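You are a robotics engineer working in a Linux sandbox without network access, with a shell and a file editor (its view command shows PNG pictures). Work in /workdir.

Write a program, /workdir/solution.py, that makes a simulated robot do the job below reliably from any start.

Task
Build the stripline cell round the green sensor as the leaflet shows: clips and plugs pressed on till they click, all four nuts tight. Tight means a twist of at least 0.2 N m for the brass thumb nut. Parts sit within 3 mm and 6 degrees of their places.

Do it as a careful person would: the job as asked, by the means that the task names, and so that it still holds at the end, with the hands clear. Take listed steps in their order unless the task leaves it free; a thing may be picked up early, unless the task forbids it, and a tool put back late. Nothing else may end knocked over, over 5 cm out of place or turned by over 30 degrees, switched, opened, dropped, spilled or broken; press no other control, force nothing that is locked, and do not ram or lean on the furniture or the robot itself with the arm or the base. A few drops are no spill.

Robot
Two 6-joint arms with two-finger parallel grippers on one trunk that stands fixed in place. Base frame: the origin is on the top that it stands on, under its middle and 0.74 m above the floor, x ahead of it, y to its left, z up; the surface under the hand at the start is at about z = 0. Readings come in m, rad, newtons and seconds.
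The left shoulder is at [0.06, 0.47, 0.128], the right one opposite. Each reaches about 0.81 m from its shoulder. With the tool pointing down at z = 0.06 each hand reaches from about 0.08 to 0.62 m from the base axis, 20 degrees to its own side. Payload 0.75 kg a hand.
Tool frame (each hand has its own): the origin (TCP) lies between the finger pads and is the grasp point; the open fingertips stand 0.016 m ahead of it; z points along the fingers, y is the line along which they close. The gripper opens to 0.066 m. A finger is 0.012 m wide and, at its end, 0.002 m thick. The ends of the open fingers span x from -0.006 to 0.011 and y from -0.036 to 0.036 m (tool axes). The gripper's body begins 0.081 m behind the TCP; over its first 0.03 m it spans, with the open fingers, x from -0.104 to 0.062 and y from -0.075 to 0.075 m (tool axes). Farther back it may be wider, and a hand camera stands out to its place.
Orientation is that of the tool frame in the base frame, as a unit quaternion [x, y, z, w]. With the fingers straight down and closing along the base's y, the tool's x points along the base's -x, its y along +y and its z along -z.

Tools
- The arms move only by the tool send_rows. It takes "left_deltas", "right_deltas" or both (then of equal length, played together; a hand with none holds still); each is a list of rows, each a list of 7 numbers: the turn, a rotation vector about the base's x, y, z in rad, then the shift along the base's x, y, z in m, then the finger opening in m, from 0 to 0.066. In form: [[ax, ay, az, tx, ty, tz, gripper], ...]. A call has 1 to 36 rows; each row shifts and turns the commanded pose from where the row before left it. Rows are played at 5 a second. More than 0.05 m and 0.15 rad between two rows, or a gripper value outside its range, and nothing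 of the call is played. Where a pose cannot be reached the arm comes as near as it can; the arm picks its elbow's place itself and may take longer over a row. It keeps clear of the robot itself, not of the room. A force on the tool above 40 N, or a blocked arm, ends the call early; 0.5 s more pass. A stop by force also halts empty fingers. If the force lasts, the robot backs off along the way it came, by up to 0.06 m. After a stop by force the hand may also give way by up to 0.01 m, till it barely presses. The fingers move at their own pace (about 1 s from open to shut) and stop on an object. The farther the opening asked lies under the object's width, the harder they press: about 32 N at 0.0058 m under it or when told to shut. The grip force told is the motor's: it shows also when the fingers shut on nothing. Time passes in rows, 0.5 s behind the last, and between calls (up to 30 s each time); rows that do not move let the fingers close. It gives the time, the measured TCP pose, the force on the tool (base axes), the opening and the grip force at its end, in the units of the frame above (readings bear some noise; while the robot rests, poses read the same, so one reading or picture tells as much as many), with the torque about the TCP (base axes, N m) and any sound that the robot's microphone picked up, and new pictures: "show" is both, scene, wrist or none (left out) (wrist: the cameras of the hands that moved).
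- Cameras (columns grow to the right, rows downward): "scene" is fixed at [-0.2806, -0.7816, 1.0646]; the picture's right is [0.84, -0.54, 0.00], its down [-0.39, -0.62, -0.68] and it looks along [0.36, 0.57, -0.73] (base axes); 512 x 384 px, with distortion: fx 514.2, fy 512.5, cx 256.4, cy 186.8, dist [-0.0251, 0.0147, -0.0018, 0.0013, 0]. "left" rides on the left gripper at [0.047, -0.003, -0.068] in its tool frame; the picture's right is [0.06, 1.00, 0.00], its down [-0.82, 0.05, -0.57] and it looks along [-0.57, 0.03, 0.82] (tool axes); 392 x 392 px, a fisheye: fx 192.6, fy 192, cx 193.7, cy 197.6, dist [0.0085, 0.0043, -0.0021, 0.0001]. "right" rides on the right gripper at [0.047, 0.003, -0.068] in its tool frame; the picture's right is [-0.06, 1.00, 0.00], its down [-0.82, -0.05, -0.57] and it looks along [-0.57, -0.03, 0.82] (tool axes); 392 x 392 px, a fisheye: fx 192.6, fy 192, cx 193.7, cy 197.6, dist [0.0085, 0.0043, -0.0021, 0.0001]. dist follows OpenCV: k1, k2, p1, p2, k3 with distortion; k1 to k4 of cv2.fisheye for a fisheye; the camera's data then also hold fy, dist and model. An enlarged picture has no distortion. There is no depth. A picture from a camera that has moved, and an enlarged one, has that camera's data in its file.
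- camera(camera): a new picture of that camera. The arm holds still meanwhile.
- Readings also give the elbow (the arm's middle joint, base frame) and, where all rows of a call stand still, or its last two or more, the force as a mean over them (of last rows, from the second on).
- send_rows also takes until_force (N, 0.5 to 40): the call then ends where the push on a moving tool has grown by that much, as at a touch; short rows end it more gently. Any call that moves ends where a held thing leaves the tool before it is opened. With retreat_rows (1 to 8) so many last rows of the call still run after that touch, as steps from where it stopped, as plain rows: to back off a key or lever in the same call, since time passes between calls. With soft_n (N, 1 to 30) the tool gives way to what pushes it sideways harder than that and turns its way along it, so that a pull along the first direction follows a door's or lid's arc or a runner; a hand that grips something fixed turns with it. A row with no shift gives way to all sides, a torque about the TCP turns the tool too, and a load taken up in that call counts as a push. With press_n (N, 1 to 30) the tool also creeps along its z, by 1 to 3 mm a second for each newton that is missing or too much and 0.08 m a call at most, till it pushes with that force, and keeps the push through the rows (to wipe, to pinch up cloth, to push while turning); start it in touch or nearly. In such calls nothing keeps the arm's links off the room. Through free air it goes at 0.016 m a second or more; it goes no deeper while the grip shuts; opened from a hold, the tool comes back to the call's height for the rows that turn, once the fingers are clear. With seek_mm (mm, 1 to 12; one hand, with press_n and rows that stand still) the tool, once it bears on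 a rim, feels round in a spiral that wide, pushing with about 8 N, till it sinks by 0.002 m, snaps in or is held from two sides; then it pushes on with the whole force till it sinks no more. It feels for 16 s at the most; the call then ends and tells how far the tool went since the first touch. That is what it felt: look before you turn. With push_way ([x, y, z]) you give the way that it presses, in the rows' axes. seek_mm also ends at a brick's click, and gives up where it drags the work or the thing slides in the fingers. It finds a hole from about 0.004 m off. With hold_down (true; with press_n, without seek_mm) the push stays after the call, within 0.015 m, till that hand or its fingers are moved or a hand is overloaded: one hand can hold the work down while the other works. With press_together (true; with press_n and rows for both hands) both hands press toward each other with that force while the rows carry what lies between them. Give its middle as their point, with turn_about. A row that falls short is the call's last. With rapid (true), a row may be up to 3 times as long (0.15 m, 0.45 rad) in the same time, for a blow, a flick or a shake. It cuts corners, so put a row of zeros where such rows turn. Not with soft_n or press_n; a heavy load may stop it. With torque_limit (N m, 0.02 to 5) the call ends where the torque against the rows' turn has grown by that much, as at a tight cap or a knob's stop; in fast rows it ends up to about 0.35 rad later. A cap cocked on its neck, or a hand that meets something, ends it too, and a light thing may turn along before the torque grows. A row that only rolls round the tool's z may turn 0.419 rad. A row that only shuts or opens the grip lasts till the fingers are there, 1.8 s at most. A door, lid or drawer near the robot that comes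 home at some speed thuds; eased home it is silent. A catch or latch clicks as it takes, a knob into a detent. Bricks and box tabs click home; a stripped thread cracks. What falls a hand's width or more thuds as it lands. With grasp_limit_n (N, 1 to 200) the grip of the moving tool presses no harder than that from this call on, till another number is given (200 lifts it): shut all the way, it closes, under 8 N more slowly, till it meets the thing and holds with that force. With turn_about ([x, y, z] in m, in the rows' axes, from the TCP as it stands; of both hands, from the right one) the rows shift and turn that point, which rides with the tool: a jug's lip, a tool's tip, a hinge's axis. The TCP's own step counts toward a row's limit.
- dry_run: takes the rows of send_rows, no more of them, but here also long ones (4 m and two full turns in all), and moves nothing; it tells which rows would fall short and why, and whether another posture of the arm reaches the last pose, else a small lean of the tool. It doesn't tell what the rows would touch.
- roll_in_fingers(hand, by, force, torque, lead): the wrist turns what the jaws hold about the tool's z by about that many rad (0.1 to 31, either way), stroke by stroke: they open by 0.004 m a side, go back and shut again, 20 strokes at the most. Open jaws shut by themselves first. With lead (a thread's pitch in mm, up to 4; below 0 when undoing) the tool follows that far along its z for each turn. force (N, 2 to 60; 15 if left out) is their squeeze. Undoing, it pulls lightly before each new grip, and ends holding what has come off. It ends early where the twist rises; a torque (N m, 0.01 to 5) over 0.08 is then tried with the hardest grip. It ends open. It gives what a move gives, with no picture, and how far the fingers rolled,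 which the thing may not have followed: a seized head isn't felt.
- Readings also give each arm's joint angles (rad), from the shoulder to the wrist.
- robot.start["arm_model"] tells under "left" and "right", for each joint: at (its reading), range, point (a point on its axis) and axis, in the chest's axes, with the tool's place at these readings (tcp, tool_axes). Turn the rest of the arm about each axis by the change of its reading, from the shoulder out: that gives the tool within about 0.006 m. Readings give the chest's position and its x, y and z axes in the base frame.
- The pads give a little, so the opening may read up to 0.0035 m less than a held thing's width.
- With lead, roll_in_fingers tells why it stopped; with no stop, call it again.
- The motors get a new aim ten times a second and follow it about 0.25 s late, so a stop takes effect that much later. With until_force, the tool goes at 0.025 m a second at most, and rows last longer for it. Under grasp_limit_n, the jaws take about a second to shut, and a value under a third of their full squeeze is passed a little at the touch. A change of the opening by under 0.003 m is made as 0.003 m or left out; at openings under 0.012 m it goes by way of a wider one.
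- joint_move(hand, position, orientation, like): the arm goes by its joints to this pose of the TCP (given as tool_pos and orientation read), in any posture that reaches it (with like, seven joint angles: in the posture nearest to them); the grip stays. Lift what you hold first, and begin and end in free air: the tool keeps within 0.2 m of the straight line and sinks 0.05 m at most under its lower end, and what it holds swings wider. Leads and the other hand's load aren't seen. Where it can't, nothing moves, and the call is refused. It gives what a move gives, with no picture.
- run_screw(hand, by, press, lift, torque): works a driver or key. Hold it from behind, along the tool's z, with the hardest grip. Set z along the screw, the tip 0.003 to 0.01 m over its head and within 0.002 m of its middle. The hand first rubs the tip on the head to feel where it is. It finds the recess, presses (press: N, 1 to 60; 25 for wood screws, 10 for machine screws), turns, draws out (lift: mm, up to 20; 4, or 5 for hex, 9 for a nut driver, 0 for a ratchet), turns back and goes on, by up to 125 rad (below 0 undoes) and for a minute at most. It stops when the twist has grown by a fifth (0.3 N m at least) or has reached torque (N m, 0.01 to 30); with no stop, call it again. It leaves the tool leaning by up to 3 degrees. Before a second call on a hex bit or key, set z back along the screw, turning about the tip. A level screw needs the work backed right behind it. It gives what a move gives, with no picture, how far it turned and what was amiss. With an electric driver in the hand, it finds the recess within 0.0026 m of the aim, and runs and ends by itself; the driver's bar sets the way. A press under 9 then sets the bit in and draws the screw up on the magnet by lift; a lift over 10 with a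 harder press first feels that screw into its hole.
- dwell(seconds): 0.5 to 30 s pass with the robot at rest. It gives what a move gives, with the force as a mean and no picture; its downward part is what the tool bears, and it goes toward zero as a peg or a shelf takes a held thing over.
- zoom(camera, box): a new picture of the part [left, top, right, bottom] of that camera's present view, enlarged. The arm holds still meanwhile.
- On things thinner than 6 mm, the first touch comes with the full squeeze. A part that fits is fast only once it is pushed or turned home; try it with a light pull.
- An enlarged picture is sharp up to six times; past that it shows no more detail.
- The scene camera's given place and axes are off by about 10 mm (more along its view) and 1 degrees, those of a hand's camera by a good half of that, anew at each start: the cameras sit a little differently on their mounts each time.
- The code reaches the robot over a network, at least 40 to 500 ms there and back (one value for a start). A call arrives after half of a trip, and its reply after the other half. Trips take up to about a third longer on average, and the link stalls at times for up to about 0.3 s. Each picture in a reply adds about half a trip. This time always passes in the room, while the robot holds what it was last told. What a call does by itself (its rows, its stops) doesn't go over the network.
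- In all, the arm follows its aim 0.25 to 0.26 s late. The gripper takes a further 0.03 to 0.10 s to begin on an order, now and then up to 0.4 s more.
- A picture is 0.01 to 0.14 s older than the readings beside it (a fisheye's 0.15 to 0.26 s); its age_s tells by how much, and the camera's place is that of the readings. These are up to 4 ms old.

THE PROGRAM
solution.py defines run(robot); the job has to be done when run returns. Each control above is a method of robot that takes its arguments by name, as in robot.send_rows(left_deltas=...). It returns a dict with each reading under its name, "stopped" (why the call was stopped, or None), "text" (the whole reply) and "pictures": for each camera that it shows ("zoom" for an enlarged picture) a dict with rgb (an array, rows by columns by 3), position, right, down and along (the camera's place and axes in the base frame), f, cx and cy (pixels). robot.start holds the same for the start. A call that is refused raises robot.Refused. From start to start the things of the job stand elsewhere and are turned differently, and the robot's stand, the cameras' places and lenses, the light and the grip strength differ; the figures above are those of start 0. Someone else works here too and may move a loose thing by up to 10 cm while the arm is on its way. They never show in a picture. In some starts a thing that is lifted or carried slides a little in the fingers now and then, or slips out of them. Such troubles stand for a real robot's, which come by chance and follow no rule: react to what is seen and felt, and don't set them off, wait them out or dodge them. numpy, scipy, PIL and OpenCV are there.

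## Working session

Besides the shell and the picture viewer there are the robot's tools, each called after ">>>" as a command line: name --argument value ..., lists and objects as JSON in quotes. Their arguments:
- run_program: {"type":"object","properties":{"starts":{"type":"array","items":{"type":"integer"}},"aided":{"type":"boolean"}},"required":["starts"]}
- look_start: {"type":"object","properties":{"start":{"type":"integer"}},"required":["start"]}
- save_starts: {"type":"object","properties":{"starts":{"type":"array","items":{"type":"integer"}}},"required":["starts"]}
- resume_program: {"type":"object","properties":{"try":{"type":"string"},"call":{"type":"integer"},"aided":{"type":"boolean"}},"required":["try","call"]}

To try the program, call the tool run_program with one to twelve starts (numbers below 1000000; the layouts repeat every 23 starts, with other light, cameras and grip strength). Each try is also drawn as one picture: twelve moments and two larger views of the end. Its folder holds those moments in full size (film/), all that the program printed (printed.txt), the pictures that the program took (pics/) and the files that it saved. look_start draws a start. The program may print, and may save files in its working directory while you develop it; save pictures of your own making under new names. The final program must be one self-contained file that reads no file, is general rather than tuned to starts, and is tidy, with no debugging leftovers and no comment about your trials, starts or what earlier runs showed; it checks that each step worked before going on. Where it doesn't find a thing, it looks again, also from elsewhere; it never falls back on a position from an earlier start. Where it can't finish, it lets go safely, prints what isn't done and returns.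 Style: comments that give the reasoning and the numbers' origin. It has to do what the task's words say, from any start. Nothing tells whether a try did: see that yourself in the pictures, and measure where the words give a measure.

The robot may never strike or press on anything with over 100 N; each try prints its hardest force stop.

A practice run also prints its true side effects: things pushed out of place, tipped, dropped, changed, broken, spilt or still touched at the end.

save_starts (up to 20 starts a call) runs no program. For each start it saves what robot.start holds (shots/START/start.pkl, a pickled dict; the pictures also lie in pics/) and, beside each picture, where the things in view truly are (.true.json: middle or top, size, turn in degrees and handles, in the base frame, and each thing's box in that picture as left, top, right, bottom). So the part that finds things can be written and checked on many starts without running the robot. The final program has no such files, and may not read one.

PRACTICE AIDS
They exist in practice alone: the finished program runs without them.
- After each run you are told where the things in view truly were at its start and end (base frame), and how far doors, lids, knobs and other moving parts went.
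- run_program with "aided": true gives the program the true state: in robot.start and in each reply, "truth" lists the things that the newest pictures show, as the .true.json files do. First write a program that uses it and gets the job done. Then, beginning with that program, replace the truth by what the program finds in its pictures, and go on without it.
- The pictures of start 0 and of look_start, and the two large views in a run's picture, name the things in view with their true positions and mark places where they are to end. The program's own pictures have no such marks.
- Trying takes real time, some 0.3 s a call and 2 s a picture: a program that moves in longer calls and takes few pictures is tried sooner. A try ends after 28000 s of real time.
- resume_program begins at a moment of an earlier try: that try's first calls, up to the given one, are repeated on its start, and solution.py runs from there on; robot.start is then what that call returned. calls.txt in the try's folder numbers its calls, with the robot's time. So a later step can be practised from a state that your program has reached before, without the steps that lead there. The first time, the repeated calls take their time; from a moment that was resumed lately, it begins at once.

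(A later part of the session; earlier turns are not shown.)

```bash
cd /workdir && cat src/50_kin.py src/60_arm.py src/65_calib.py
```

```text
# ---------------------------------------------------------------------------------------------
# Kinematics

JOINTS = [0, 1, 3, 4, 5, 6]                              # the third of the seven readings is no joint


class Chain:
    """The arm as its motors know it: waist, shoulder, elbow, and a wrist whose three axes meet."""

    def __init__(self, model, chest):
        shoulder, elbow, wrist = np.array(model["point"])[[1, 3, 5]]
        self.shoulder = shoulder + chest
        self.lengths = norm(elbow - shoulder), norm(wrist - elbow), norm(model["tcp"] - wrist)
        self.limits = np.array(model["range"])[JOINTS]
        sense = model["axis"][0][2]                      # the left arm is the right one's mirror image
        self.senses = np.array([sense, 1, 1, sense, 1, sense])
        outward = about(Z, sense * model["at"][0]) @ X
        self.bend = np.arctan2((elbow - shoulder) @ outward, (elbow - shoulder)[2]) - model["at"][1]

    def links(self, q):
        """Elbow, wrist and tool pose."""
        a = np.moveaxis(q * self.senses, -1, 0)
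        waist = about(Z, a[0])
        elbow = self.shoulder + self.lengths[0] * (waist @ about(Y, a[1] + self.bend))[..., 2]
        forearm = waist @ about(Y, a[1] + a[2])
        wrist = elbow + self.lengths[1] * forearm[..., 2]
        R = forearm @ about(Z, a[3]) @ about(Y, a[4]) @ about(Z, a[5])
        return elbow, wrist, frame(R, wrist + self.lengths[2] * R[..., 2])

    def pose(self, q):
        return self.links(q)[2]

    def levers(self, q):
        """How far out the tool is from each of the joints that bear its weight: shoulder, elbow and wrist."""
        pitches = np.stack([q[..., 1] + self.bend, q[..., 1] + q[..., 2], q[..., 1] + q[..., 2] + q[..., 4]], -1)
        return np.cumsum((np.sin(pitches) * self.lengths)[..., ::-1], -1)[..., ::-1] @ np.eye(6)[[1, 2, 4]]

    def solve(self, T):
        """Joint angles with the elbow up and the wrist bent down. Out of reach, the elbow is straight."""
        upper, fore, hand = self.lengths
        d = T[..., :3, 3] - hand * T[..., :3, 2] - self.shoulder
        waist, out, far = np.arctan2(d[..., 1], d[..., 0]), np.hypot(d[..., 0], d[..., 1]), norm(d, axis=-1)
        first = np.arctan2(out, d[..., 2]) - np.arccos(np.clip((upper**2 + far**2 - fore**2) / (2 * upper * far), -1, 1))
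        second = np.arctan2(out - upper * np.sin(first), d[..., 2] - upper * np.cos(first))
        W = np.swapaxes(about(Z, waist) @ about(Y, second), -1, -2) @ T[..., :3, :3]
        return self.senses * np.stack([waist, first - self.bend, second - first + self.bend,
                                       np.arctan2(W[..., 1, 2], W[..., 0, 2]), np.arccos(np.clip(W[..., 2, 2], -1, 1)),
                                       np.arctan2(W[..., 2, 1], -W[..., 2, 0])], -1)

    def room(self, q):
        """How far the joints are from their ends, a stretched elbow or a straight wrist (rad; below 0: beyond)."""
        ends = np.minimum(q - self.limits[:, 0], self.limits[:, 1] - q).min(-1) - 0.03
        return np.min([ends, q[..., 2] - self.bend - 0.3, q[..., 4] - 0.3, 2.0 - np.abs(q[..., 3])], 0)

    def refine(self, q, spread, read):
        """Joint angles that are known to within `spread`, refined by a tool pose that was read to 0.1 mm."""
        misses = gap(self.pose(q + 1e-5 * np.eye(7, 6, -1)), read) / np.repeat([0.08 * MM, 0.0008], 3)
        J = (misses[1:] - misses[0]).T / 1e-5
        return q - np.linalg.solve(J.T @ J + np.eye(6) / spread**2, J.T @ misses[0])


class Bent:
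    """The arm as it truly is: the chain with its errors, which are learnt from views of the base plate."""
    # Standard deviations: joint zeros; the base's shift and tilt; joint scales; sag of the shoulder,
    # elbow and wrist for each metre of lever; the hand's shift and turn on the wrist.
    SIGMAS = np.r_[0.03, 0.02, 0.02, 0.07, 0.05, 0.03, [3 * MM] * 3, 0.01, 0.01, 0.001,
                   [0.005] * 5, 0.01, 0.01, 0.02, 0.7 * MM, 0.7 * MM, 1.5 * MM, 0.003, 0.003, 0.001]
    MIDDLE = np.array([1.0, 0.4, 1.2, 0.0, 1.5])        # a posture over the bench

    def __init__(self, chain, errors=np.zeros(len(SIGMAS))):
        self.chain, self.errors = chain, errors
        self.base = nudged(frame(p=chain.shoulder), errors[6:12]) @ frame(p=-chain.shoulder)
        self.hand = nudged(frame(), errors[20:26])

    def _slip(self, q):
        e = self.errors
        slip = np.zeros_like(q) + e[:6]
        slip[..., :5] += e[12:17] * (q[..., :5] - self.MIDDLE)
        return slip + self.chain.levers(q) * (e[17:20] @ np.eye(6)[[1, 2, 4]])

    def pose(self, q):
        return self.base @ self.chain.pose(q + self._slip(q)) @ self.hand

    def solve(self, T):
        true = self.chain.solve(inverse(self.base) @ T @ inverse(self.hand))
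        return true - self._slip(true - self._slip(true))


# ---------------------------------------------------------------------------------------------
# Moving an arm and looking with it

OPEN = 0.066
CHEST = np.array([0, 0, 0.128])


class Trouble(Exception):
    """A step went wrong in a way that a new look and a new try may put right."""


def pointing(yaw, lean=np.zeros(3)):
    """Tool axes with the fingers down, turned about the vertical, then by the rotation vector `lean`."""
    return turn(lean) @ about(Z, yaw) @ about(Y, np.pi)


class Arm:
    # Friction lets each joint rest this far to either side of its command (measured by small reversals).
    PLAY = np.array([4, 12, 7, 2, 1.5, 4]) * 0.001
    SAG = np.array([0, 0.04, 0.03, 0, 0.02, 0])         # rad that a joint hangs below its command, for each metre of lever
    STIFFNESS = np.array([43, 265, 227, 78, 37, 10])    # N m for each rad between a joint and its command
    # The robot keeps a hand off that arm's foot. As fitted to what dry_run tells, these points of the hand stay
    # this far from a point 28 mm over the middle of the foot.
    GUARDS = np.array([(1, 32, 6, 124), (1, -32, 6, 124), (-5, 30, -77, 164), (-5, -30, -77, 164),
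                       (-67, 0, -96, 141), (60, 0, -89, 114)]) * MM

    def __init__(self, robot, side):
        self.robot, self.side = robot, side
        self.sign = 1 if side == "left" else -1
        self.chain = Chain(robot.start["arm_model"][side], CHEST)
        self.bent = Bent(self.chain)
        self.trim = frame()                              # what the last look found the model to be off by, here
        self.grip = OPEN
        self.held = None                                 # the part in the fingers, with its pose in the tool frame
        self.shunned = []                                # tool poses at which something went wrong
        self.clicks = 0
        self.note(robot.start)
        self.aim = self.q - self.sag(self.q)             # the robot's command, in joint angles
        self.pull = self.q                               # where that would bring the joints, but for friction or a touch
        first = Picture(robot.start["pictures"][side])
        self.told_mount = inverse(self.chain.pose(self.q)) @ told_pose(robot.start["pictures"][side])
        self.mount = fit_mount(first, self.told_mount, self.width)
        hue = first.hue[first.shows(first.grid)]         # most of what is both blue and lit is the bench top
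        self.table_hue = np.median(hue[(hue[:, 1] - hue[:, 0] > 0.25) & (hue[:, 2] > 3.9)], 0)

    def note(self, reply):
        def read(name):
            return reply[f"{self.side}_{name}"]
        tool = frame(Rotation.from_quat(read("orientation")).as_matrix(), read("tool_pos"))
        self.q = self.chain.refine(np.array(read("joint angles"))[JOINTS], 0.0005, tool)      # read to 1 mrad
        self.width, self.force = read("gripper_width"), np.array(read("wrist_force"))
        self.twist = -(read("wrist_torque") @ tool[:3, 2])      # against a turn about the tool's z
        heard = " ".join(re.findall("heard:.*", reply["text"]))
        self.clicks += heard.count("snap") + heard.count("click") - heard.count("pop")      # a pop: it came off again
        return reply

    @property
    def pose(self):
        return self.trim @ self.bent.pose(self.q)

    def load(self, tool):
        """What the fingers hold, as it stands with the tool at this pose."""
        return [self.held.moved(tool @ self.held.pose)] if self.held else []

    def sag(self, q):
        return self.SAG * self.chain.levers(q)

    def solve(self, T):
        return self.bent.solve(inverse(self.trim) @ T)

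    def foot_room(self, q):
        """How far the hand is from where the robot would hold it back (m)."""
        guards = apply(self.chain.pose(q), self.GUARDS[:, :3]) - np.r_[self.chain.shoulder[:2], 28 * MM]
        return (norm(guards, axis=-1) - self.GUARDS[:, 3]).min(-1)

    def room(self, q):
        """How far a posture is from what the arm can't or mustn't do (rad; below 0: beyond)."""
        room = np.minimum(self.chain.room(q), self.foot_room(q) / 0.03)
        if self.side == "left":
            # A shelf stands just beside this arm's foot. When the upper arm, 0.3 m long and 0.04 m thick,
            # leans back, it has to stay over that foot.
            outward = (0.02 - 0.3 * np.sin(q[..., 1])) * np.sin(q[..., 0])
            room = np.minimum(room, (0.065 - outward) / 0.1)
        return room

    def link_points(self, q):
        """Points along the middle of the forearm and the wrist."""
        elbow, wrist, tool = self.chain.links(q)
        palm = tool[..., :3, 3] - 0.14 * tool[..., :3, 2]
        return np.stack([elbow + s * (wrist - elbow) for s in np.linspace(0, 1, 9)] + [(wrist + palm) / 2, palm], -2)

    def send(self, rows, **options):
        rows = [[*map(float, np.r_[row[3:], row[:3]]), float(self.grip)] for row in rows]
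        reply = self.note(self.robot.send_rows(**{f"{self.side}_deltas": rows}, **options))
        if reply["stopped"]:                             # the robot then takes its measured pose for the command
            self.aim, self.pull = self.q, self.q + self.sag(self.q)
        return reply

    def command(self, joints, rest, touching):
        """Pull the joints toward these angles, a row for each, and let `rest` more rows pass.

        In free air, a joint that ends a little farther than its play from there only shows an error of the model.
        When `touching` something, that distance is pressure, and the next move has to give it back.
        """
        aims = self.aim + (joints - self.pull) - (self.sag(joints) - self.sag(self.pull))
        poses, rows = self.chain.pose(np.vstack([self.aim, aims])), []
        for row in list(gap(poses[1:], poses[:-1])) + [np.zeros(6)] * rest:
            pieces = int(max(norm(row[:3]) / 0.048, norm(row[3:]) / 0.145)) + 1
            rows += [row / pieces] * pieces
        for i in range(0, len(rows), 36):
            stopped = self.send(rows[i:i + 36])["stopped"]
            if stopped:
                raise Trouble(f"the {self.side} arm stopped: {stopped}")
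        self.aim, self.pull = aims[-1], joints[-1] if touching else self.within_play(joints[-1])
        if not touching and np.abs(self.pull - joints[-1]).max() > 0.03:      # held back, by the robot or by a thing
            self.settle_aim()

    def within_play(self, q):
        return np.clip(q, self.q - self.PLAY, self.q + self.PLAY)

    @property
    def wrist(self):
        """How far the last joint is turned about the tool's z."""
        return self.q[5] * self.chain.senses[5]

    def roll(self, angle, **options):
        """Turn the last joint alone, about the tool's z; gives False if a stop cut that short."""
        axis = self.chain.pose(self.aim)[:3, 2]
        n = int(abs(angle) / 0.41) + 1
        if self.send([np.r_[0, 0, 0, axis * angle / n]] * n, **options)["stopped"]:
            return False
        step = np.eye(6)[5] * self.chain.senses[5] * angle
        self.aim, self.pull = self.aim + step, self.pull + step
        return True

    def settle_aim(self):
        """Command outright the pose that keeps the arm where it is; a stop or a move that fell short leaves it in doubt."""
        self.aim = self.q - self.sag(self.q)
        T = self.chain.pose(self.aim)
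        with contextlib.suppress(self.robot.Refused):
            self.note(self.robot.joint_move(hand=self.side, position=T[:3, 3].tolist(), like=np.insert(self.aim, 2, 0).tolist(),
                                            orientation=Rotation.from_matrix(T[:3, :3]).as_quat().tolist()))
        self.pull = self.within_play(self.aim + self.sag(self.q))

    def follow(self, path, rest=1, touching=False):
        """Pass through these joint angles, and take up the play of each joint that turns back."""
        lag, ahead, commands = self.within_play(self.pull) - self.q, self.q, []
        for q in path:
            moves = np.abs(q - ahead) > 0.0006           # about the readings' own error
            lag = np.where(moves, self.PLAY * np.sign(q - ahead), lag)
            ahead = np.where(moves, q, ahead)
            commands.append(q + lag)
        self.command(np.array(commands), rest, touching)

    def bear(self, force, slide=np.zeros(3)):
        """Push straight down with this force (N) on what the tool touches, and slide on it; with none, just ease off.

        A command that merely lies deeper would also push sideways, by a fifth of the force or more. So each
        joint is set off by just what its own share of the load takes, with 0.4 for the sliding friction.
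        """
        _, J = derivative(lambda q: self.chain.pose(q)[:3, 3], self.q)
        offset = force * (0.4 * unit(slide) - Z) @ J / self.STIFFNESS + self.solve(shifted(self.pose, slide)) - self.solve(self.pose)
        goal = self.q + offset + np.clip(offset, -self.PLAY, self.PLAY)
        rows = 2 + int(force / 6 + norm(slide) / MM)
        self.command(np.linspace(self.pull, goal, rows + 1)[1:], 2 if force else 0, True)

    def line(self, T, step=0.02, touching=False):
        """Go straight to T, by `step` a row; gives how far the tool ends above T."""
        start = self.pose
        way = gap(T, start)
        n = int(np.ceil(max(norm(way[:3]) / step, norm(way[3:]) / 0.1, 1)))
        self.follow(self.solve(nudged(start, np.outer(np.arange(1, n + 1) / n, way))), 1, touching)
        return self.pose[2, 3] - T[2, 3]

    def reach(self, T, aside, upright, step=0.01):
        """Go to T, and correct till the tool is this near to it. Any move scatters by about 0.8 mm each way."""
        for _ in range(3):
            miss = (T - self.pose)[:3, 3]
            if abs(miss[2]) < upright and norm(miss[:2]) < aside:
                break
            self.line(T, step)

    def set_grip(self, opening):
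        self.grip = opening
        self.send([np.zeros(6)])

    def feels(self, kind):
        """Whether the shut fingers are as far apart as this kind is wide; their pads give by about 1.3 mm."""
        return abs(self.width + 1.3 * MM - kind.width) < 3.5 * MM

    def joint_path(self, corners):
        """Joint angles along straight stretches between the corners, in rows of 35 mm and 0.11 rad at most."""
        path = []
        for a, b in zip(corners, corners[1:]):
            fine = np.linspace(a, b, 9)
            poses = self.chain.pose(fine)
            steps = gap(poses[1:], poses[:-1])
            n = 8 * max(norm(steps[:, :3], axis=1).max() / 0.035, norm(steps[:, 3:], axis=1).max() / 0.11)
            path += list(np.linspace(a, b, int(n) + 2)[1:])

    def view(self, data):
        """The joints creep a little after a move; the camera's place tells where they have got to."""
        self.q = self.chain.refine(self.q, 0.01, told_pose(data) @ inverse(self.told_mount))
        return View(data, self)

    def look(self):
        return self.view(self.robot.camera(camera=self.side)["pictures"][self.side])

    def zoom(self, view, points):
        """An enlarged picture of the region round these points."""
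        uv = view.project(points)
        middle = (uv.min(0) + uv.max(0)) / 2
        half = np.clip(0.5 * np.ptp(uv, axis=0).max() + 4, 33, 120)   # more than six times shows nothing new
        middle = np.clip(middle, half, view.size - half)
        region = [int(round(v)) for v in np.r_[middle - half, middle + half]]
        return self.view(self.robot.zoom(camera=self.side, box=region)["pictures"]["zoom"])

    def gaze(self, target, distance, R):
        """The tool pose with axes R that has the target well in view, above the fingers in the picture."""
        eye = target - distance * (R @ unit([-0.15, 0, 1]))
        return frame(R, eye - R @ self.mount[:3, 3])


# ---------------------------------------------------------------------------------------------
# Calibration: the camera against the fingers, and the arm against the base plate

# Edges of a finger that always stand against the bench (mm, tool axes, y from the pad): its tip, the back
# of its pad and its outer front. Each has the number of samples and the side on which the finger lies.
FINGER_EDGES = [((4.9, 0, 16), (0.5, 0, 16), 5, 1), ((-3.2, 0.5, 10.7), (-25.5, 6.7, -50), 20, 1),
                ((8.8, 2.3, 14.5), (16.6, 19.8, -25), 16, -1)]


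def fit_mount(picture, told, width):
    """The camera's true pose in the tool frame, from where the open fingers lie in its picture."""
    points, along, sides = [], [], []
    for s in (1, -1):
        for a, b, n, side in FINGER_EDGES:
            points += list((np.linspace(a, b, n) * MM + Y * width / 2) * [1, s, 1])
            along += [unit(np.subtract(b, a)) * [1, s, 1]] * n
            sides += [s * side] * n
    points, along, sides = np.array(points), np.array(along), np.array(sides)
    grey = picture.soft.mean(2)

    def outline(step):
        into = inverse(nudged(told, step))
        uv = picture.pixel(apply(into, points))
        tangent = unit(picture.pixel(apply(into, points + 1e-4 * along)) - uv)
        return uv, tangent[:, ::-1] * [-1, 1] * sides[:, None]

    def profiles(step, offsets):
        uv, normal = outline(step)
        return picture.sample(grey, uv[:, None] + offsets[:, None] * normal[:, None])

    # The mount may be 11 mm off, many pixels, so it is first sought on a grid.
    grid = np.mgrid[-12:12.1:1.5, -9:9.1:1.5, -15:15.1:3].reshape(3, -1).T * MM
    step = max((np.r_[shift, 0, 0, 0] for shift in grid),
               key=lambda s: np.clip(np.diff(profiles(s, np.array([-2.5, 2.5]))), -2, 2).sum())
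    prior = certainty([5 * MM] * 3, [0.005] * 3)
    for reach in (8, 6, 4, 3, 2, 2):
        offsets = np.arange(-reach - 2, reach + 2.1, 0.5)
        levels = profiles(step, offsets)
        rise = np.gradient(levels, axis=1)
        best = 4 + (rise[:, 4:-4] * (levels[:, :-8] < 9)).argmax(1)   # 9: the root of a black finger's level
        before, peak, after = (rise[np.arange(len(best)), best + k] for k in (-1, 0, 1))
        found = offsets[best] + 0.25 * np.clip((before - after) / np.minimum(before - 2 * peak + after, -1e-9), -2, 2)
        uv, normal = outline(step)
        _, J = derivative(lambda s: np.sum(outline(s)[0] * normal, 1), step)
        weight = ((peak > 0.15) & picture.shows(uv, 5)) / (1 + (found / (0.2 * reach)) ** 2) / 0.5
        step = step + np.linalg.solve(prior + J.T @ (J * weight[:, None]), J.T @ (weight * found) - prior @ step)
    return nudged(told, step)


def fit_camera(view, targets, others, prior, reach):
    """Move the view to where the targets' edges, up to `reach` px off, fit; gives what they tell of it, and their trust."""
    guess = view.camera
    for spreads in narrowing(reach):
        trace = Trace(view, targets, others, 2 * spreads[0] + 1)
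        step, info, trust = solve_edges([trace], [-trace.jacobian(view.eye)], prior, gap(view.camera, guess), spreads)
        view.tool = nudged(view.camera, step) @ inverse(view.mount)
    return info - prior, trust.sum() / (len(trust) + 10)


def rings(view, colour):
    """Pixels of what may be the ring round a jack: spots of its colour with grey plate on all sides."""
    seen = ~view.covered([])
    coloured = seen & (view.odds[..., MATERIALS.index(colour)] > 0.5)
    _, labels, stats, _ = cv2.connectedComponentsWithStats(np.uint8(coloured))
    spots = []
    for i in np.flatnonzero((stats[:, cv2.CC_STAT_AREA] > 20) & (stats[:, cv2.CC_STAT_AREA] < 3000)):
        blob = np.uint8(labels == i)
        around = seen & (cv2.dilate(blob, np.ones((9, 9))) > cv2.dilate(blob, np.ones((5, 5))))
        if around.any() and view.odds[around, GREY].mean() > 0.5:
            spots.append(stats[i, :2] + (stats[i, 2:4] - 1) / 2)
    return spots


def sight_plate(view, cell, others):
    """The camera's pose as seen from the plate, with its information; None unless the cell, plate first, fits well."""
    tools, plate = [view.tool], cell[0]
    for pair in itertools.product(rings(view, "red"), rings(view, "blue")):
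        # The rings' known distance gives the camera's height, and their places its shift and turn.
        red, blue = view.on_level(np.array(pair), PLATE_TOP)
        scale = 2 * JACK_Y * MM / norm(blue - red)
        if 0.8 < scale < 1.25:
            seen = frame(about(Z, np.arctan2(red[0] - blue[0], blue[1] - red[1])),
                         view.eye + scale * ((red + blue) / 2 - view.eye))
            tools.append(plate.pose @ inverse(seen) @ view.tool)
    best, best_trust = None, 0.55
    for tool in tools[::-1]:
        trial = copy.copy(view)
        trial.tool = tool
        info, trust = fit_camera(trial, cell, others, certainty([0.02] * 3, [0.1] * 3), 8)
        if trust > best_trust:
            best, best_trust = (trial.camera, info), trust
        if trust > 0.68:
            break
    return best


class Calibration:
    """All sightings of the plate so far, and the arms' errors and the plate's pose that explain them best."""
    SCATTER = np.diag(np.r_[[0.3 * MM] * 3, [0.0015] * 3] ** 2)      # what the arm model leaves unexplained

    def __init__(self, arms, plate):
        self.arms, self.plate, self.sightings = arms, plate, {arm: [] for arm in arms}

    def add(self, arm, q, camera, info):
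        spread = np.linalg.inv(info + certainty([0.05] * 3, [0.3] * 3)) + self.SCATTER
        self.sightings[arm].append((q, inverse(self.plate.pose) @ camera, np.linalg.cholesky(np.linalg.inv(spread)).T))

    def solve(self):
        n = len(Bent.SIGMAS)
        x = np.concatenate([self.plate.at[:2], [yaw_of(self.plate.pose)]] + [arm.bent.errors for arm in self.arms])
        prior = certainty([1.0] * 3, *[Bent.SIGMAS] * len(self.arms))
        mean = np.r_[x[:3], np.zeros(len(x) - 3)]
        for rounds in range(4):
            info, pull = prior.copy(), prior @ (mean - x)
            for k, arm in enumerate(self.arms):
                if not self.sightings[arm]:
                    continue
                q, seen, whiten = map(np.array, zip(*self.sightings[arm]))

                def misses(v):
                    miss = gap(Bent(arm.chain, v[3:]).pose(q) @ arm.mount, flat(v[0], v[1], PLATE_TOP, v[2]) @ seen)
                    return (whiten @ miss[..., None])[..., 0]
                own = np.r_[0:3, 3 + k * n:3 + (k + 1) * n]
                miss, J = derivative(misses, x[own])
                # Once the fit is near, a view that is far off the others (over 4 sigma in all) counts for less.
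                weight = 1 / np.maximum(1, norm(miss, axis=1) / 4) if rounds > 1 else np.ones(len(miss))
                info[np.ix_(own, own)] += np.einsum("v,vij,vik->jk", weight, J, J)
                pull[own] -= np.einsum("v,vij,vi->j", weight, J, miss)
            x = x + np.linalg.solve(info, pull)
        self.plate.pose = flat(x[0], x[1], PLATE_TOP, x[2])
        for k, arm in enumerate(self.arms):
            arm.bent = Bent(arm.chain, x[3 + k * n:3 + (k + 1) * n])
```

```bash
cd /workdir && cat src/70_find.py src/75_bench.py
```

```text
# ---------------------------------------------------------------------------------------------
# Finding the parts

class Part(Body):
    def __init__(self, kind, pose):
        super().__init__(kind.solids, pose)
        self.kind, self.trust = kind, 0.0
        self.turned, self.tight = 0.0, False             # how far a nut has been screwed on (rad), and with what result

    @property
    def bottom(self):
        return self.corners[:, 2].min()

    @property
    def top(self):
        return self.corners[:, 2].max()

    @property
    def rest(self):
        """The nearest of the ways in which it can lie."""
        x, y, z = self.pose[2, :3]                       # the way up, in its own axes
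        up = [np.hypot(x, y), 0, z] if self.kind.round else [abs(x), abs(y), z]
        return max(self.kind.rests, key=lambda R: np.r_[np.abs(R[2, :2]), R[2, 2]] @ up)

    def sits_at(self, seat):
        """Whether it is on this seat: off its pin, stud or socket it would be 10 mm aside or more, or have toppled."""
        return self.rest is UPRIGHT and norm(gap(self.pose, seat) / [0.007, 0.007, 0.007, 0.15, 0.15, np.inf]) < 1

    def levelled(self):
        """The same, turned about its middle to lie just as it would on a level top."""
        if not self.kind.round:
            up = self.pose[:3, :3] @ self.rest[2]
            R = swing(up * np.sign(up[2]), Z) @ self.pose[:3, :3]
        elif self.rest is LYING:
            R = about(Z, np.arctan2(self.pose[1, 2], self.pose[0, 2])) @ LYING
        else:
            R = self.rest
        return self.moved(frame(R, self.middle - R @ self.own_middle))

    def set_on(self, point):
        """The same, with its middle over this point and its bottom at that height."""
        return self.moved(shifted(self.pose, np.r_[point[:2] - self.middle[:2], point[2] - self.bottom]))


def postures(kind, rests, step=15):
    """The part in each of these ways of lying, turned in steps (degrees) where that changes its look."""
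    for rest in rests:
        period = step if kind.round and rest is not LYING else 360 if INVERTED is kind.rests[-1] else 180
        for yaw in range(0, period, step):
            yield Part(kind, frame(about(Z, yaw * DEG) @ rest))


def guesses(view, kind, rests, where, unknown, supports, floor):
    """Places in the mask `where` at which the picture has this kind's outline and colours: (score, part), best first."""
    window = max(3, int(0.5 * kind.width * view.f[0] / view.eye[2]))
    coloured = cv2.blur(view.odds[..., kind.colour] * ~unknown, (window, window)) > 0.4
    coloured = cv2.morphologyEx(np.uint8(coloured), cv2.MORPH_CLOSE, np.ones((window | 1,) * 2)) > 0      # over labels and holes
    seeds = view.grid[where & coloured]
    size = 12 * int(view.f[0] / 96)                      # within a tile of 7 degrees, a part looks much the same
    tiles, found = seeds // size, []
    for tile in np.unique(tiles, axis=0):
        pixels = seeds[(tiles == tile).all(1)]
        centre = pixels.mean(0)
        ray = view.sight(centre)
        (depth,), (ground,), _ = cast(supports, view.eye, ray[None])
        level = view.eye[2] + depth * ray[2] if np.isfinite(depth) else floor
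        for part in postures(kind, rests):
            height = level + part.middle[2] - part.bottom
            part = part.set_on(np.r_[view.on_level(centre, height)[:2], level])
            margin = max(1.5, 0.18 * np.ptp(part.own_corners[:, 0]) * view.scale(part.middle))
            tried = pixels[(pixels % max(1, int(min(margin, window) / 2)) == 0).all(1)]
            if len(tried):
                scores = rim_scores(view, part, tried - centre, margin, unknown, ground)[0].mean(1)
                spot = view.on_level(tried[scores.argmax()], height)
                found.append((scores.max(), part.set_on(np.r_[spot[:2], level])))
    return sorted(found, key=lambda guess: -guess[0])


def witnesses(views, part, others):
    """Up to four views that show the part from near and from unlike sides."""
    chosen = []
    for view in sorted(views, key=lambda view: -view.scale(part.middle)):
        fresh = all(angle_between(view.eye - part.middle, other.eye - part.middle) > 10 * DEG for other in chosen)
        if fresh and len(chosen) < 4 and view.near(part.middle) and view.clear_of(others, part.corners).mean() > 0.45:
            chosen.append(view)
    return chosen


def colours_agree(views, part, others):
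    colour, shown = np.transpose([colour_match(view, part, others) for view in views])
    return colour @ shown / (shown.sum() + 0.05)


def settle(views, part, others, reach):
    """The resting part where it fits the views best; its `trust` tells how well edges and colours agree."""
    tilt = 5 * DEG if part.kind.large else 1.5 * DEG     # the large parts may lie half on something
    prior = certainty([max(reach, 3 * MM)] * 2, 4 * MM if len(views) > 1 else 2 * MM, tilt, tilt, 15 * DEG)
    level = part.levelled()
    part, _, trust = fit_body(views, part, others, prior, reach, shifted(level.pose, Z * max(-level.bottom, 0)))
    part.trust = trust * colours_agree(views, part, others)
    return part


def best_fit(views, leads, others):
    """Of the guesses at one spot, the way of lying that fits the views best."""
    fits = []
    for score, part in leads:
        fresh = all(part.pose[:3, 2] @ other.pose[:3, 2] < 0.8 for other in fits)
        if fresh and score > 0.75 * leads[0][0] and len(fits) < 5:
            reach = 0.15 * np.ptp(part.own_corners[:, 0])
            fits.append(settle(views, part, others, reach))
            if norm(fits[-1].middle - part.middle) > reach:        # it has come far, and may not be there yet
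                fits.append(settle(views, fits.pop(), others, reach))
    return max(fits, key=lambda part: part.trust + 0.02 * (part.rest is UPRIGHT), default=None)


def by_its_slots(view, sensor):
    """The sensor with its slotted top to the right side, if this view shows one of its two broad faces."""
    facing = unit(view.eye - sensor.middle) @ sensor.pose[:3, 2]
    face = apply(sensor.pose, np.mgrid[-6:7:6, -16:16:0.5, 0:1].reshape(3, -1).T * MM + Z * 0.018 * (facing > 0))
    slotted = (view.at(view.odds, view.project(face))[:, SENSOR.colour] < 0.5).mean() > 0.1
    if abs(facing) < 0.35 or slotted == (facing > 0):
        return sensor
    return sensor.moved(sensor.pose @ frame(INVERTED, Z * 0.018))


def find_leaflet(views, plate):
    """The middle of the leaflet's lower edge, somewhere behind the plate; None unless its blank border shows."""
    along, across = np.linspace(0.03, 0.27, 9), np.linspace(-0.17, 0.17, 11)
    inner = np.array([(0.004, y, 0) for y in across] + [(x, s * 0.206, 0) for x in along for s in SIGNS])
    outer = np.array([(-0.008, y, 0) for y in across] + [(x, s * 0.218, 0) for x in along for s in SIGNS])
    masks = [view.covered([plate]) for view in views]

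    def scores(places):
        poses = np.array([flat(x, y, 0, yaw) @ LEAFLET_LEAN for x, y, yaw in places])
        total = 0
        for view, mask in zip(views, masks):
            a, b = view.project(apply(poses, inner)), view.project(apply(poses, outer))
            bright = view.at(view.hue, a)[..., 2] - view.table_hue[2] > 0.15
            total += (boundary(view, a, b, GREY) * bright * ~view.at(mask, a) * ~view.at(mask, b)).sum(1)
        return total
    place = np.r_[plate.at[:2] + [0.3, 0], yaw_of(plate.pose)]
    for xs, ys, yaws in ((0.12, 0, 10), (0, 0.12, 0), (0.012, 0.012, 4)):
        steps = [np.arange(-reach, reach + 1e-9, step) for reach, step in ((xs, 0.004), (ys, 0.004), (yaws * DEG, 2 * DEG))]
        places = place + np.array(list(itertools.product(*steps)))
        fits = scores(places)
        place = places[fits.argmax()]
    return flat(place[0], place[1], 0, place[2]) if fits.max() > len(inner) else None


# ---------------------------------------------------------------------------------------------
# What stands where

def height_at(points, bodies):
    """How high the bodies reach at each point's place on the bench (-inf: there is none)."""
    eye = 1000 * Z                                       # so far up that its rays are as good as parallel
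    rays = unit(points - eye)
    return eye[2] + cast(bodies, eye, rays)[0] * rays[..., 2]


class Relief:
    """The height of everything over the bench, on a grid. Whatever clears it can also come straight down there."""
    CELL, CORNER, SHAPE = 2 * MM, np.array([-0.25, -0.65]), (560, 650)

    def __init__(self, heights, bodies):
        self.heights, self.widened = heights.astype(np.float32), {}
        for body in bodies:
            (i0, j0), (i1, j1) = (self.cells(bound(body.corners, 0)) for bound in (np.min, np.max))
            points = self.points(np.mgrid[i0:i1 + 1, j0:j1 + 1].transpose(1, 2, 0))
            patch = self.heights[i0:i1 + 1, j0:j1 + 1]
            np.maximum(patch, height_at(points, [body]), out=patch)

    @classmethod
    def of(cls, bodies):
        return cls(np.zeros(cls.SHAPE), bodies)

    @classmethod
    def cells(cls, points):
        return np.clip(np.rint((points[..., :2] - cls.CORNER) / cls.CELL), 0, np.subtract(cls.SHAPE, 1)).astype(int)

    @classmethod
    def points(cls, cells):
        return np.concatenate([cls.CORNER + cls.CELL * cells, np.zeros_like(cells[..., :1])], -1)

    def top(self, points, margin=0.0):
        """The greatest height within `margin` of each point."""
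        n = int(round(margin / self.CELL))
        if n not in self.widened:
            self.widened[n] = cv2.dilate(self.heights, cv2.getStructuringElement(cv2.MORPH_ELLIPSE, (2 * n + 1,) * 2))
        i, j = np.moveaxis(self.cells(points), -1, 0)
        return self.widened[n][i, j]

    def clears(self, points, aside, above):
        return (points[..., 2] > self.top(points, aside) + above).all(-1)


class Bench:
    """The plate, the parts that are known, and the trays and rests that they lie on and between."""
    # Trays and rests are of wood and 12 mm high at most; nothing else that is no part is as high as 28 mm.
    WOOD_HEIGHT, OTHER_HEIGHT = 12 * MM, 28 * MM

    def __init__(self, plate):
        self.plate, self.easel, self.pegs = plate, [], []
        self.loose, self.built, self.phantoms = [], [], []      # phantoms: finds that a close look did not bear out
        self.floor = np.full(np.array(Relief.SHAPE) // 2, np.inf)
        self.cached = None

    def set_easel(self, foot):
        self.easel, self.cached = [Body(EASEL, foot), Body(WALL, foot)], None

    @property
    def cell(self):
        return [self.plate] + self.built

    def move_plate(self, seen):
        """Put the plate, and all that is built on it, flat on the bench where it was seen."""
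        change = flat(*seen[:2, 3], PLATE_TOP, yaw_of(seen)) @ inverse(self.plate.pose)
        for body in self.cell:
            body.pose = change @ body.pose
        self.cached = None

    def bodies(self, but=()):
        every = [self.plate] + STAND + self.easel + self.pegs + self.built + self.loose
        return [body for body in every if body not in but]

    def supports(self):
        """The tops that a part could have fallen on."""
        return [self.plate] + [part for part in self.built + self.loose if part.kind.large]

    def missing(self, kind):
        return len(kind.seats) - sum(part.kind is kind for part in self.loose + self.built)

    def lying(self, kind):
        return [part for part in self.loose if part.kind is kind]

    def on_seats(self, kind):
        return [part for part in self.built if part.kind is kind]

    def open_seats(self, kind):
        return [seat for seat in kind.seats
                if not any(norm(part.at - (self.plate.pose @ seat)[:3, 3]) < 0.02 for part in self.on_seats(kind))]

    def seated(self, kind, seat):
        """A part of this kind as it comes to rest on a seat (in the plate's frame), not yet pressed or screwed."""
        return Part(kind, shifted(self.plate.pose @ seat, Z * kind.proud))

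    def borne_out(self, views, part, trust):
        """The part as these views show it, if they show it in that place with this much trust."""
        seen = views and settle(views, part, self.bodies([part]), 4 * MM)
        return seen if seen and seen.trust > trust and seen.sits_at(part.pose) else None

    def replace(self, old, new):
        self.loose = [part for part in self.loose if part is not old] + ([new] if new else [])

    def adopt(self, kind):
        """Count a part of this kind as built in if it was seen on an open seat; gives whether there is one."""
        for part, seat in itertools.product(self.lying(kind), self.open_seats(kind)):
            if part.sits_at(self.seated(kind, seat).pose):
                self.replace(part, None)
                self.built.append(self.seated(kind, seat))
                return True
        return False

    def map_floor(self, views):
        """Where any view shows the bench top, nothing stands on it; where it shows wood, nothing high does."""
        points = Relief.points(2 * np.indices(self.floor.shape).transpose(1, 2, 0) + 0.5)
        # A part that has only now been found may have been mapped as some unknown thing before.
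        self.floor[(Relief.of(self.loose).top(points, 6 * MM) > 0) & (self.floor > 0)] = np.inf
        for view in views:
            near = view.near(points)
            uv = view.project(points[near])
            odds = view.at(view.odds, uv)
            height = np.where(odds[:, TABLE] > 0.5, 0, np.where(odds[:, WOOD] > 0.3, self.WOOD_HEIGHT, self.OTHER_HEIGHT))
            hidden = view.at(ndimage.binary_dilation(self.mask(view)), uv) | ~view.shows(uv)
            self.floor[near] = np.minimum(self.floor[near], np.where(hidden, np.inf, height))
        self.cached = None

    def relief(self, but=()):
        if self.cached is None:
            # Thin lines are only shadows and blur. What was never seen is taken to be like the nearest that was.
            unseen = np.isinf(self.floor)
            floor = np.where(unseen, 0, self.floor)
            floor = np.maximum(ndimage.grey_opening(floor, 4), ndimage.grey_opening(np.minimum(floor, self.WOOD_HEIGHT), 2))
            nearest = floor[tuple(ndimage.distance_transform_edt(unseen, return_distances=False, return_indices=True))]
            floor = np.where(unseen, np.minimum(nearest, self.WOOD_HEIGHT), floor)
            self.cached = Relief(np.kron(floor, np.ones((2, 2))), [self.plate] + STAND + BENCH_ENDS + self.easel).heights
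        relief = Relief(self.cached, [body for body in self.pegs + self.built + self.loose if body not in but])
        for part in but:                                 # what seems a little higher than its bottom is what it lies on
            (i0, j0), (i1, j1) = Relief.cells(part.middle + np.outer([-1, 1], [part.radius + 0.03] * 3))
            patch = relief.heights[i0:i1, j0:j1]
            patch[(patch > part.bottom) & (patch < part.bottom + 7 * MM)] = part.bottom
        return relief

    def free_places(self, kind, relief):
        """Spot by spot, from its seats outward, the ways in which a part could be set down on the bare bench."""
        stable = [LYING] if kind in PLUGS else [rest for rest in kind.rests if rest is not INVERTED]
        stops = [stop.set_on(np.zeros(3)) for stop in postures(kind, stable, 30)]
        footprints = apply(np.array([stop.pose for stop in stops]), kind.points)
        spots = np.mgrid[0.1:0.55:0.02, -0.42:0.43:0.02, 0:1].reshape(3, -1).T
        seats = np.mean([(self.plate.pose @ seat)[:3, 3] for seat in self.open_seats(kind)], 0)
        used = []
        for spot in spots[np.argsort(norm(spots - seats, axis=1))]:
            if all(norm(spot - other) > 0.07 for other in used):
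                bare = relief.top(footprints + spot, 0.008 if kind.large else 0.024).max(1) < 2 * MM
                if bare.mean() > (0 if kind.large else 0.9):
                    used.append(spot)
                    yield [stop.set_on(spot) for stop, fits in zip(stops, bare) if fits]

    def mask(self, view, but=()):
        known = self.bodies(but)
        if view.masked[0] != known:
            view.masked = known, view.covered(known, 1)
        return view.masked[1]

    def leads(self, views, kind, rests, supports, slack):
        """Guesses at a part of this kind, from the views that are at most `slack` times as far from it as the nearest."""
        def distance(view, spots):
            uv = view.project(spots)
            return np.where(view.shows(uv, 20) & ~view.at(self.mask(view, supports), uv), norm(spots - view.eye, axis=-1), 1)
        found = []
        for view in views:
            spots = view.on_level(view.grid[::8, ::8] + 3.5, 0.02)
            nearest = np.min([distance(other, spots) for other in views], 0)
            near = view.near(spots) & (norm(spots - view.eye, axis=-1) < slack * nearest)
            near &= np.abs(spots[..., 1]) < 0.52         # the bench ends at 0.57
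            unknown = self.mask(view, supports)
            where = np.kron(near, np.ones((8, 8), bool)) & ~unknown
            found += guesses(view, kind, rests, where, unknown, supports, self.WOOD_HEIGHT / (1 if kind.large else 3))
        return sorted((lead for lead in found if lead[0] > 0.3), key=lambda lead: -lead[0])

    def finds(self, views, kind, rests, supports=(), slack=1.15, sure=False):
        """Parts of this kind, guessed from one view and borne out by the others; unless `sure`, then the doubtful ones."""
        leads, doubtful = self.leads(views, kind, rests, supports, slack), []
        for _ in range(40):
            if not leads:
                break
            guess, others = leads[0][1], self.bodies()
            here = [lead for lead in leads if norm(lead[1].middle[:2] - guess.middle[:2]) < 0.6 * guess.radius]
            leads = [lead for lead in leads if lead not in here]
            shown = witnesses(views, guess, others)
            if shown and self.possible(guess, shown[0]) and colours_agree(shown, guess, others) > 0.35:
                part = best_fit(shown, here, others)
                if part.trust > 0.55 and len(shown) > 1 and self.possible(part, shown[0]):
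                    yield part
                elif part.trust > 0.3 and not sure and self.possible(part, shown[0]):
                    doubtful.append(part)
        yield from itertools.filterfalse(self.taken, sorted(doubtful, key=lambda part: -part.trust))

    def list_parts(self, views):
        """Find all the loose parts anew."""
        # Large parts go first, as their edges look like small ones. From above, an insulator may pass for a
        # pillar, so those that are sure are listed before. Some kinds are taken to stand until none is left that does.
        self.loose = []
        for kind in (ROOF, STRIP, HOLDER, SENSOR, *PLUGS, NUT, INSULATOR, PILLAR, INSULATOR, CLIP):
            rests = [UPRIGHT] if kind in (SENSOR, INSULATOR, PILLAR) else kind.rests
            finds = self.finds(views, kind, rests, sure=kind is INSULATOR and not self.lying(PILLAR))
            for part in itertools.islice(finds, self.missing(kind)):
                self.loose.append(part)
        self.map_floor(views)

    def possible(self, part, view):
        """Whether the part could be there: on the bench and not beyond its edge, where no known part stands."""
        ring = view.project(apply(flat(*part.middle[:2]), SPINS[:, :3, 0] * (part.radius + 0.02)))
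        ground = view.at(view.odds, ring[view.shows(ring) & ~view.at(self.mask(view), ring)])[:, [TABLE, WOOD]]
        return ground.sum() >= 0.5 * len(ground) - 1 and not self.taken(part) and not self.buried(part)

    def buried(self, part):
        """Whether much of the part would be inside something larger, whose edges, bolts or print look like parts."""
        points = apply(part.pose, part.kind.points)
        larger = self.cell + FEET + self.easel + [other for other in self.loose if other.kind.large > part.kind.large]
        return (height_at(points, larger) > points[:, 2] + 4 * MM).mean() > 0.2

    def taken(self, part):
        """Whether a known part already stands there, or one of its kind was looked for there in vain."""
        known = [other for other in self.loose + self.built if other.kind.large == part.kind.large]
        known += [other for other in self.phantoms if other.kind is part.kind]
        return any(norm(part.middle - other.middle) < 0.4 * (part.kind.width + other.kind.width) for other in known)
```

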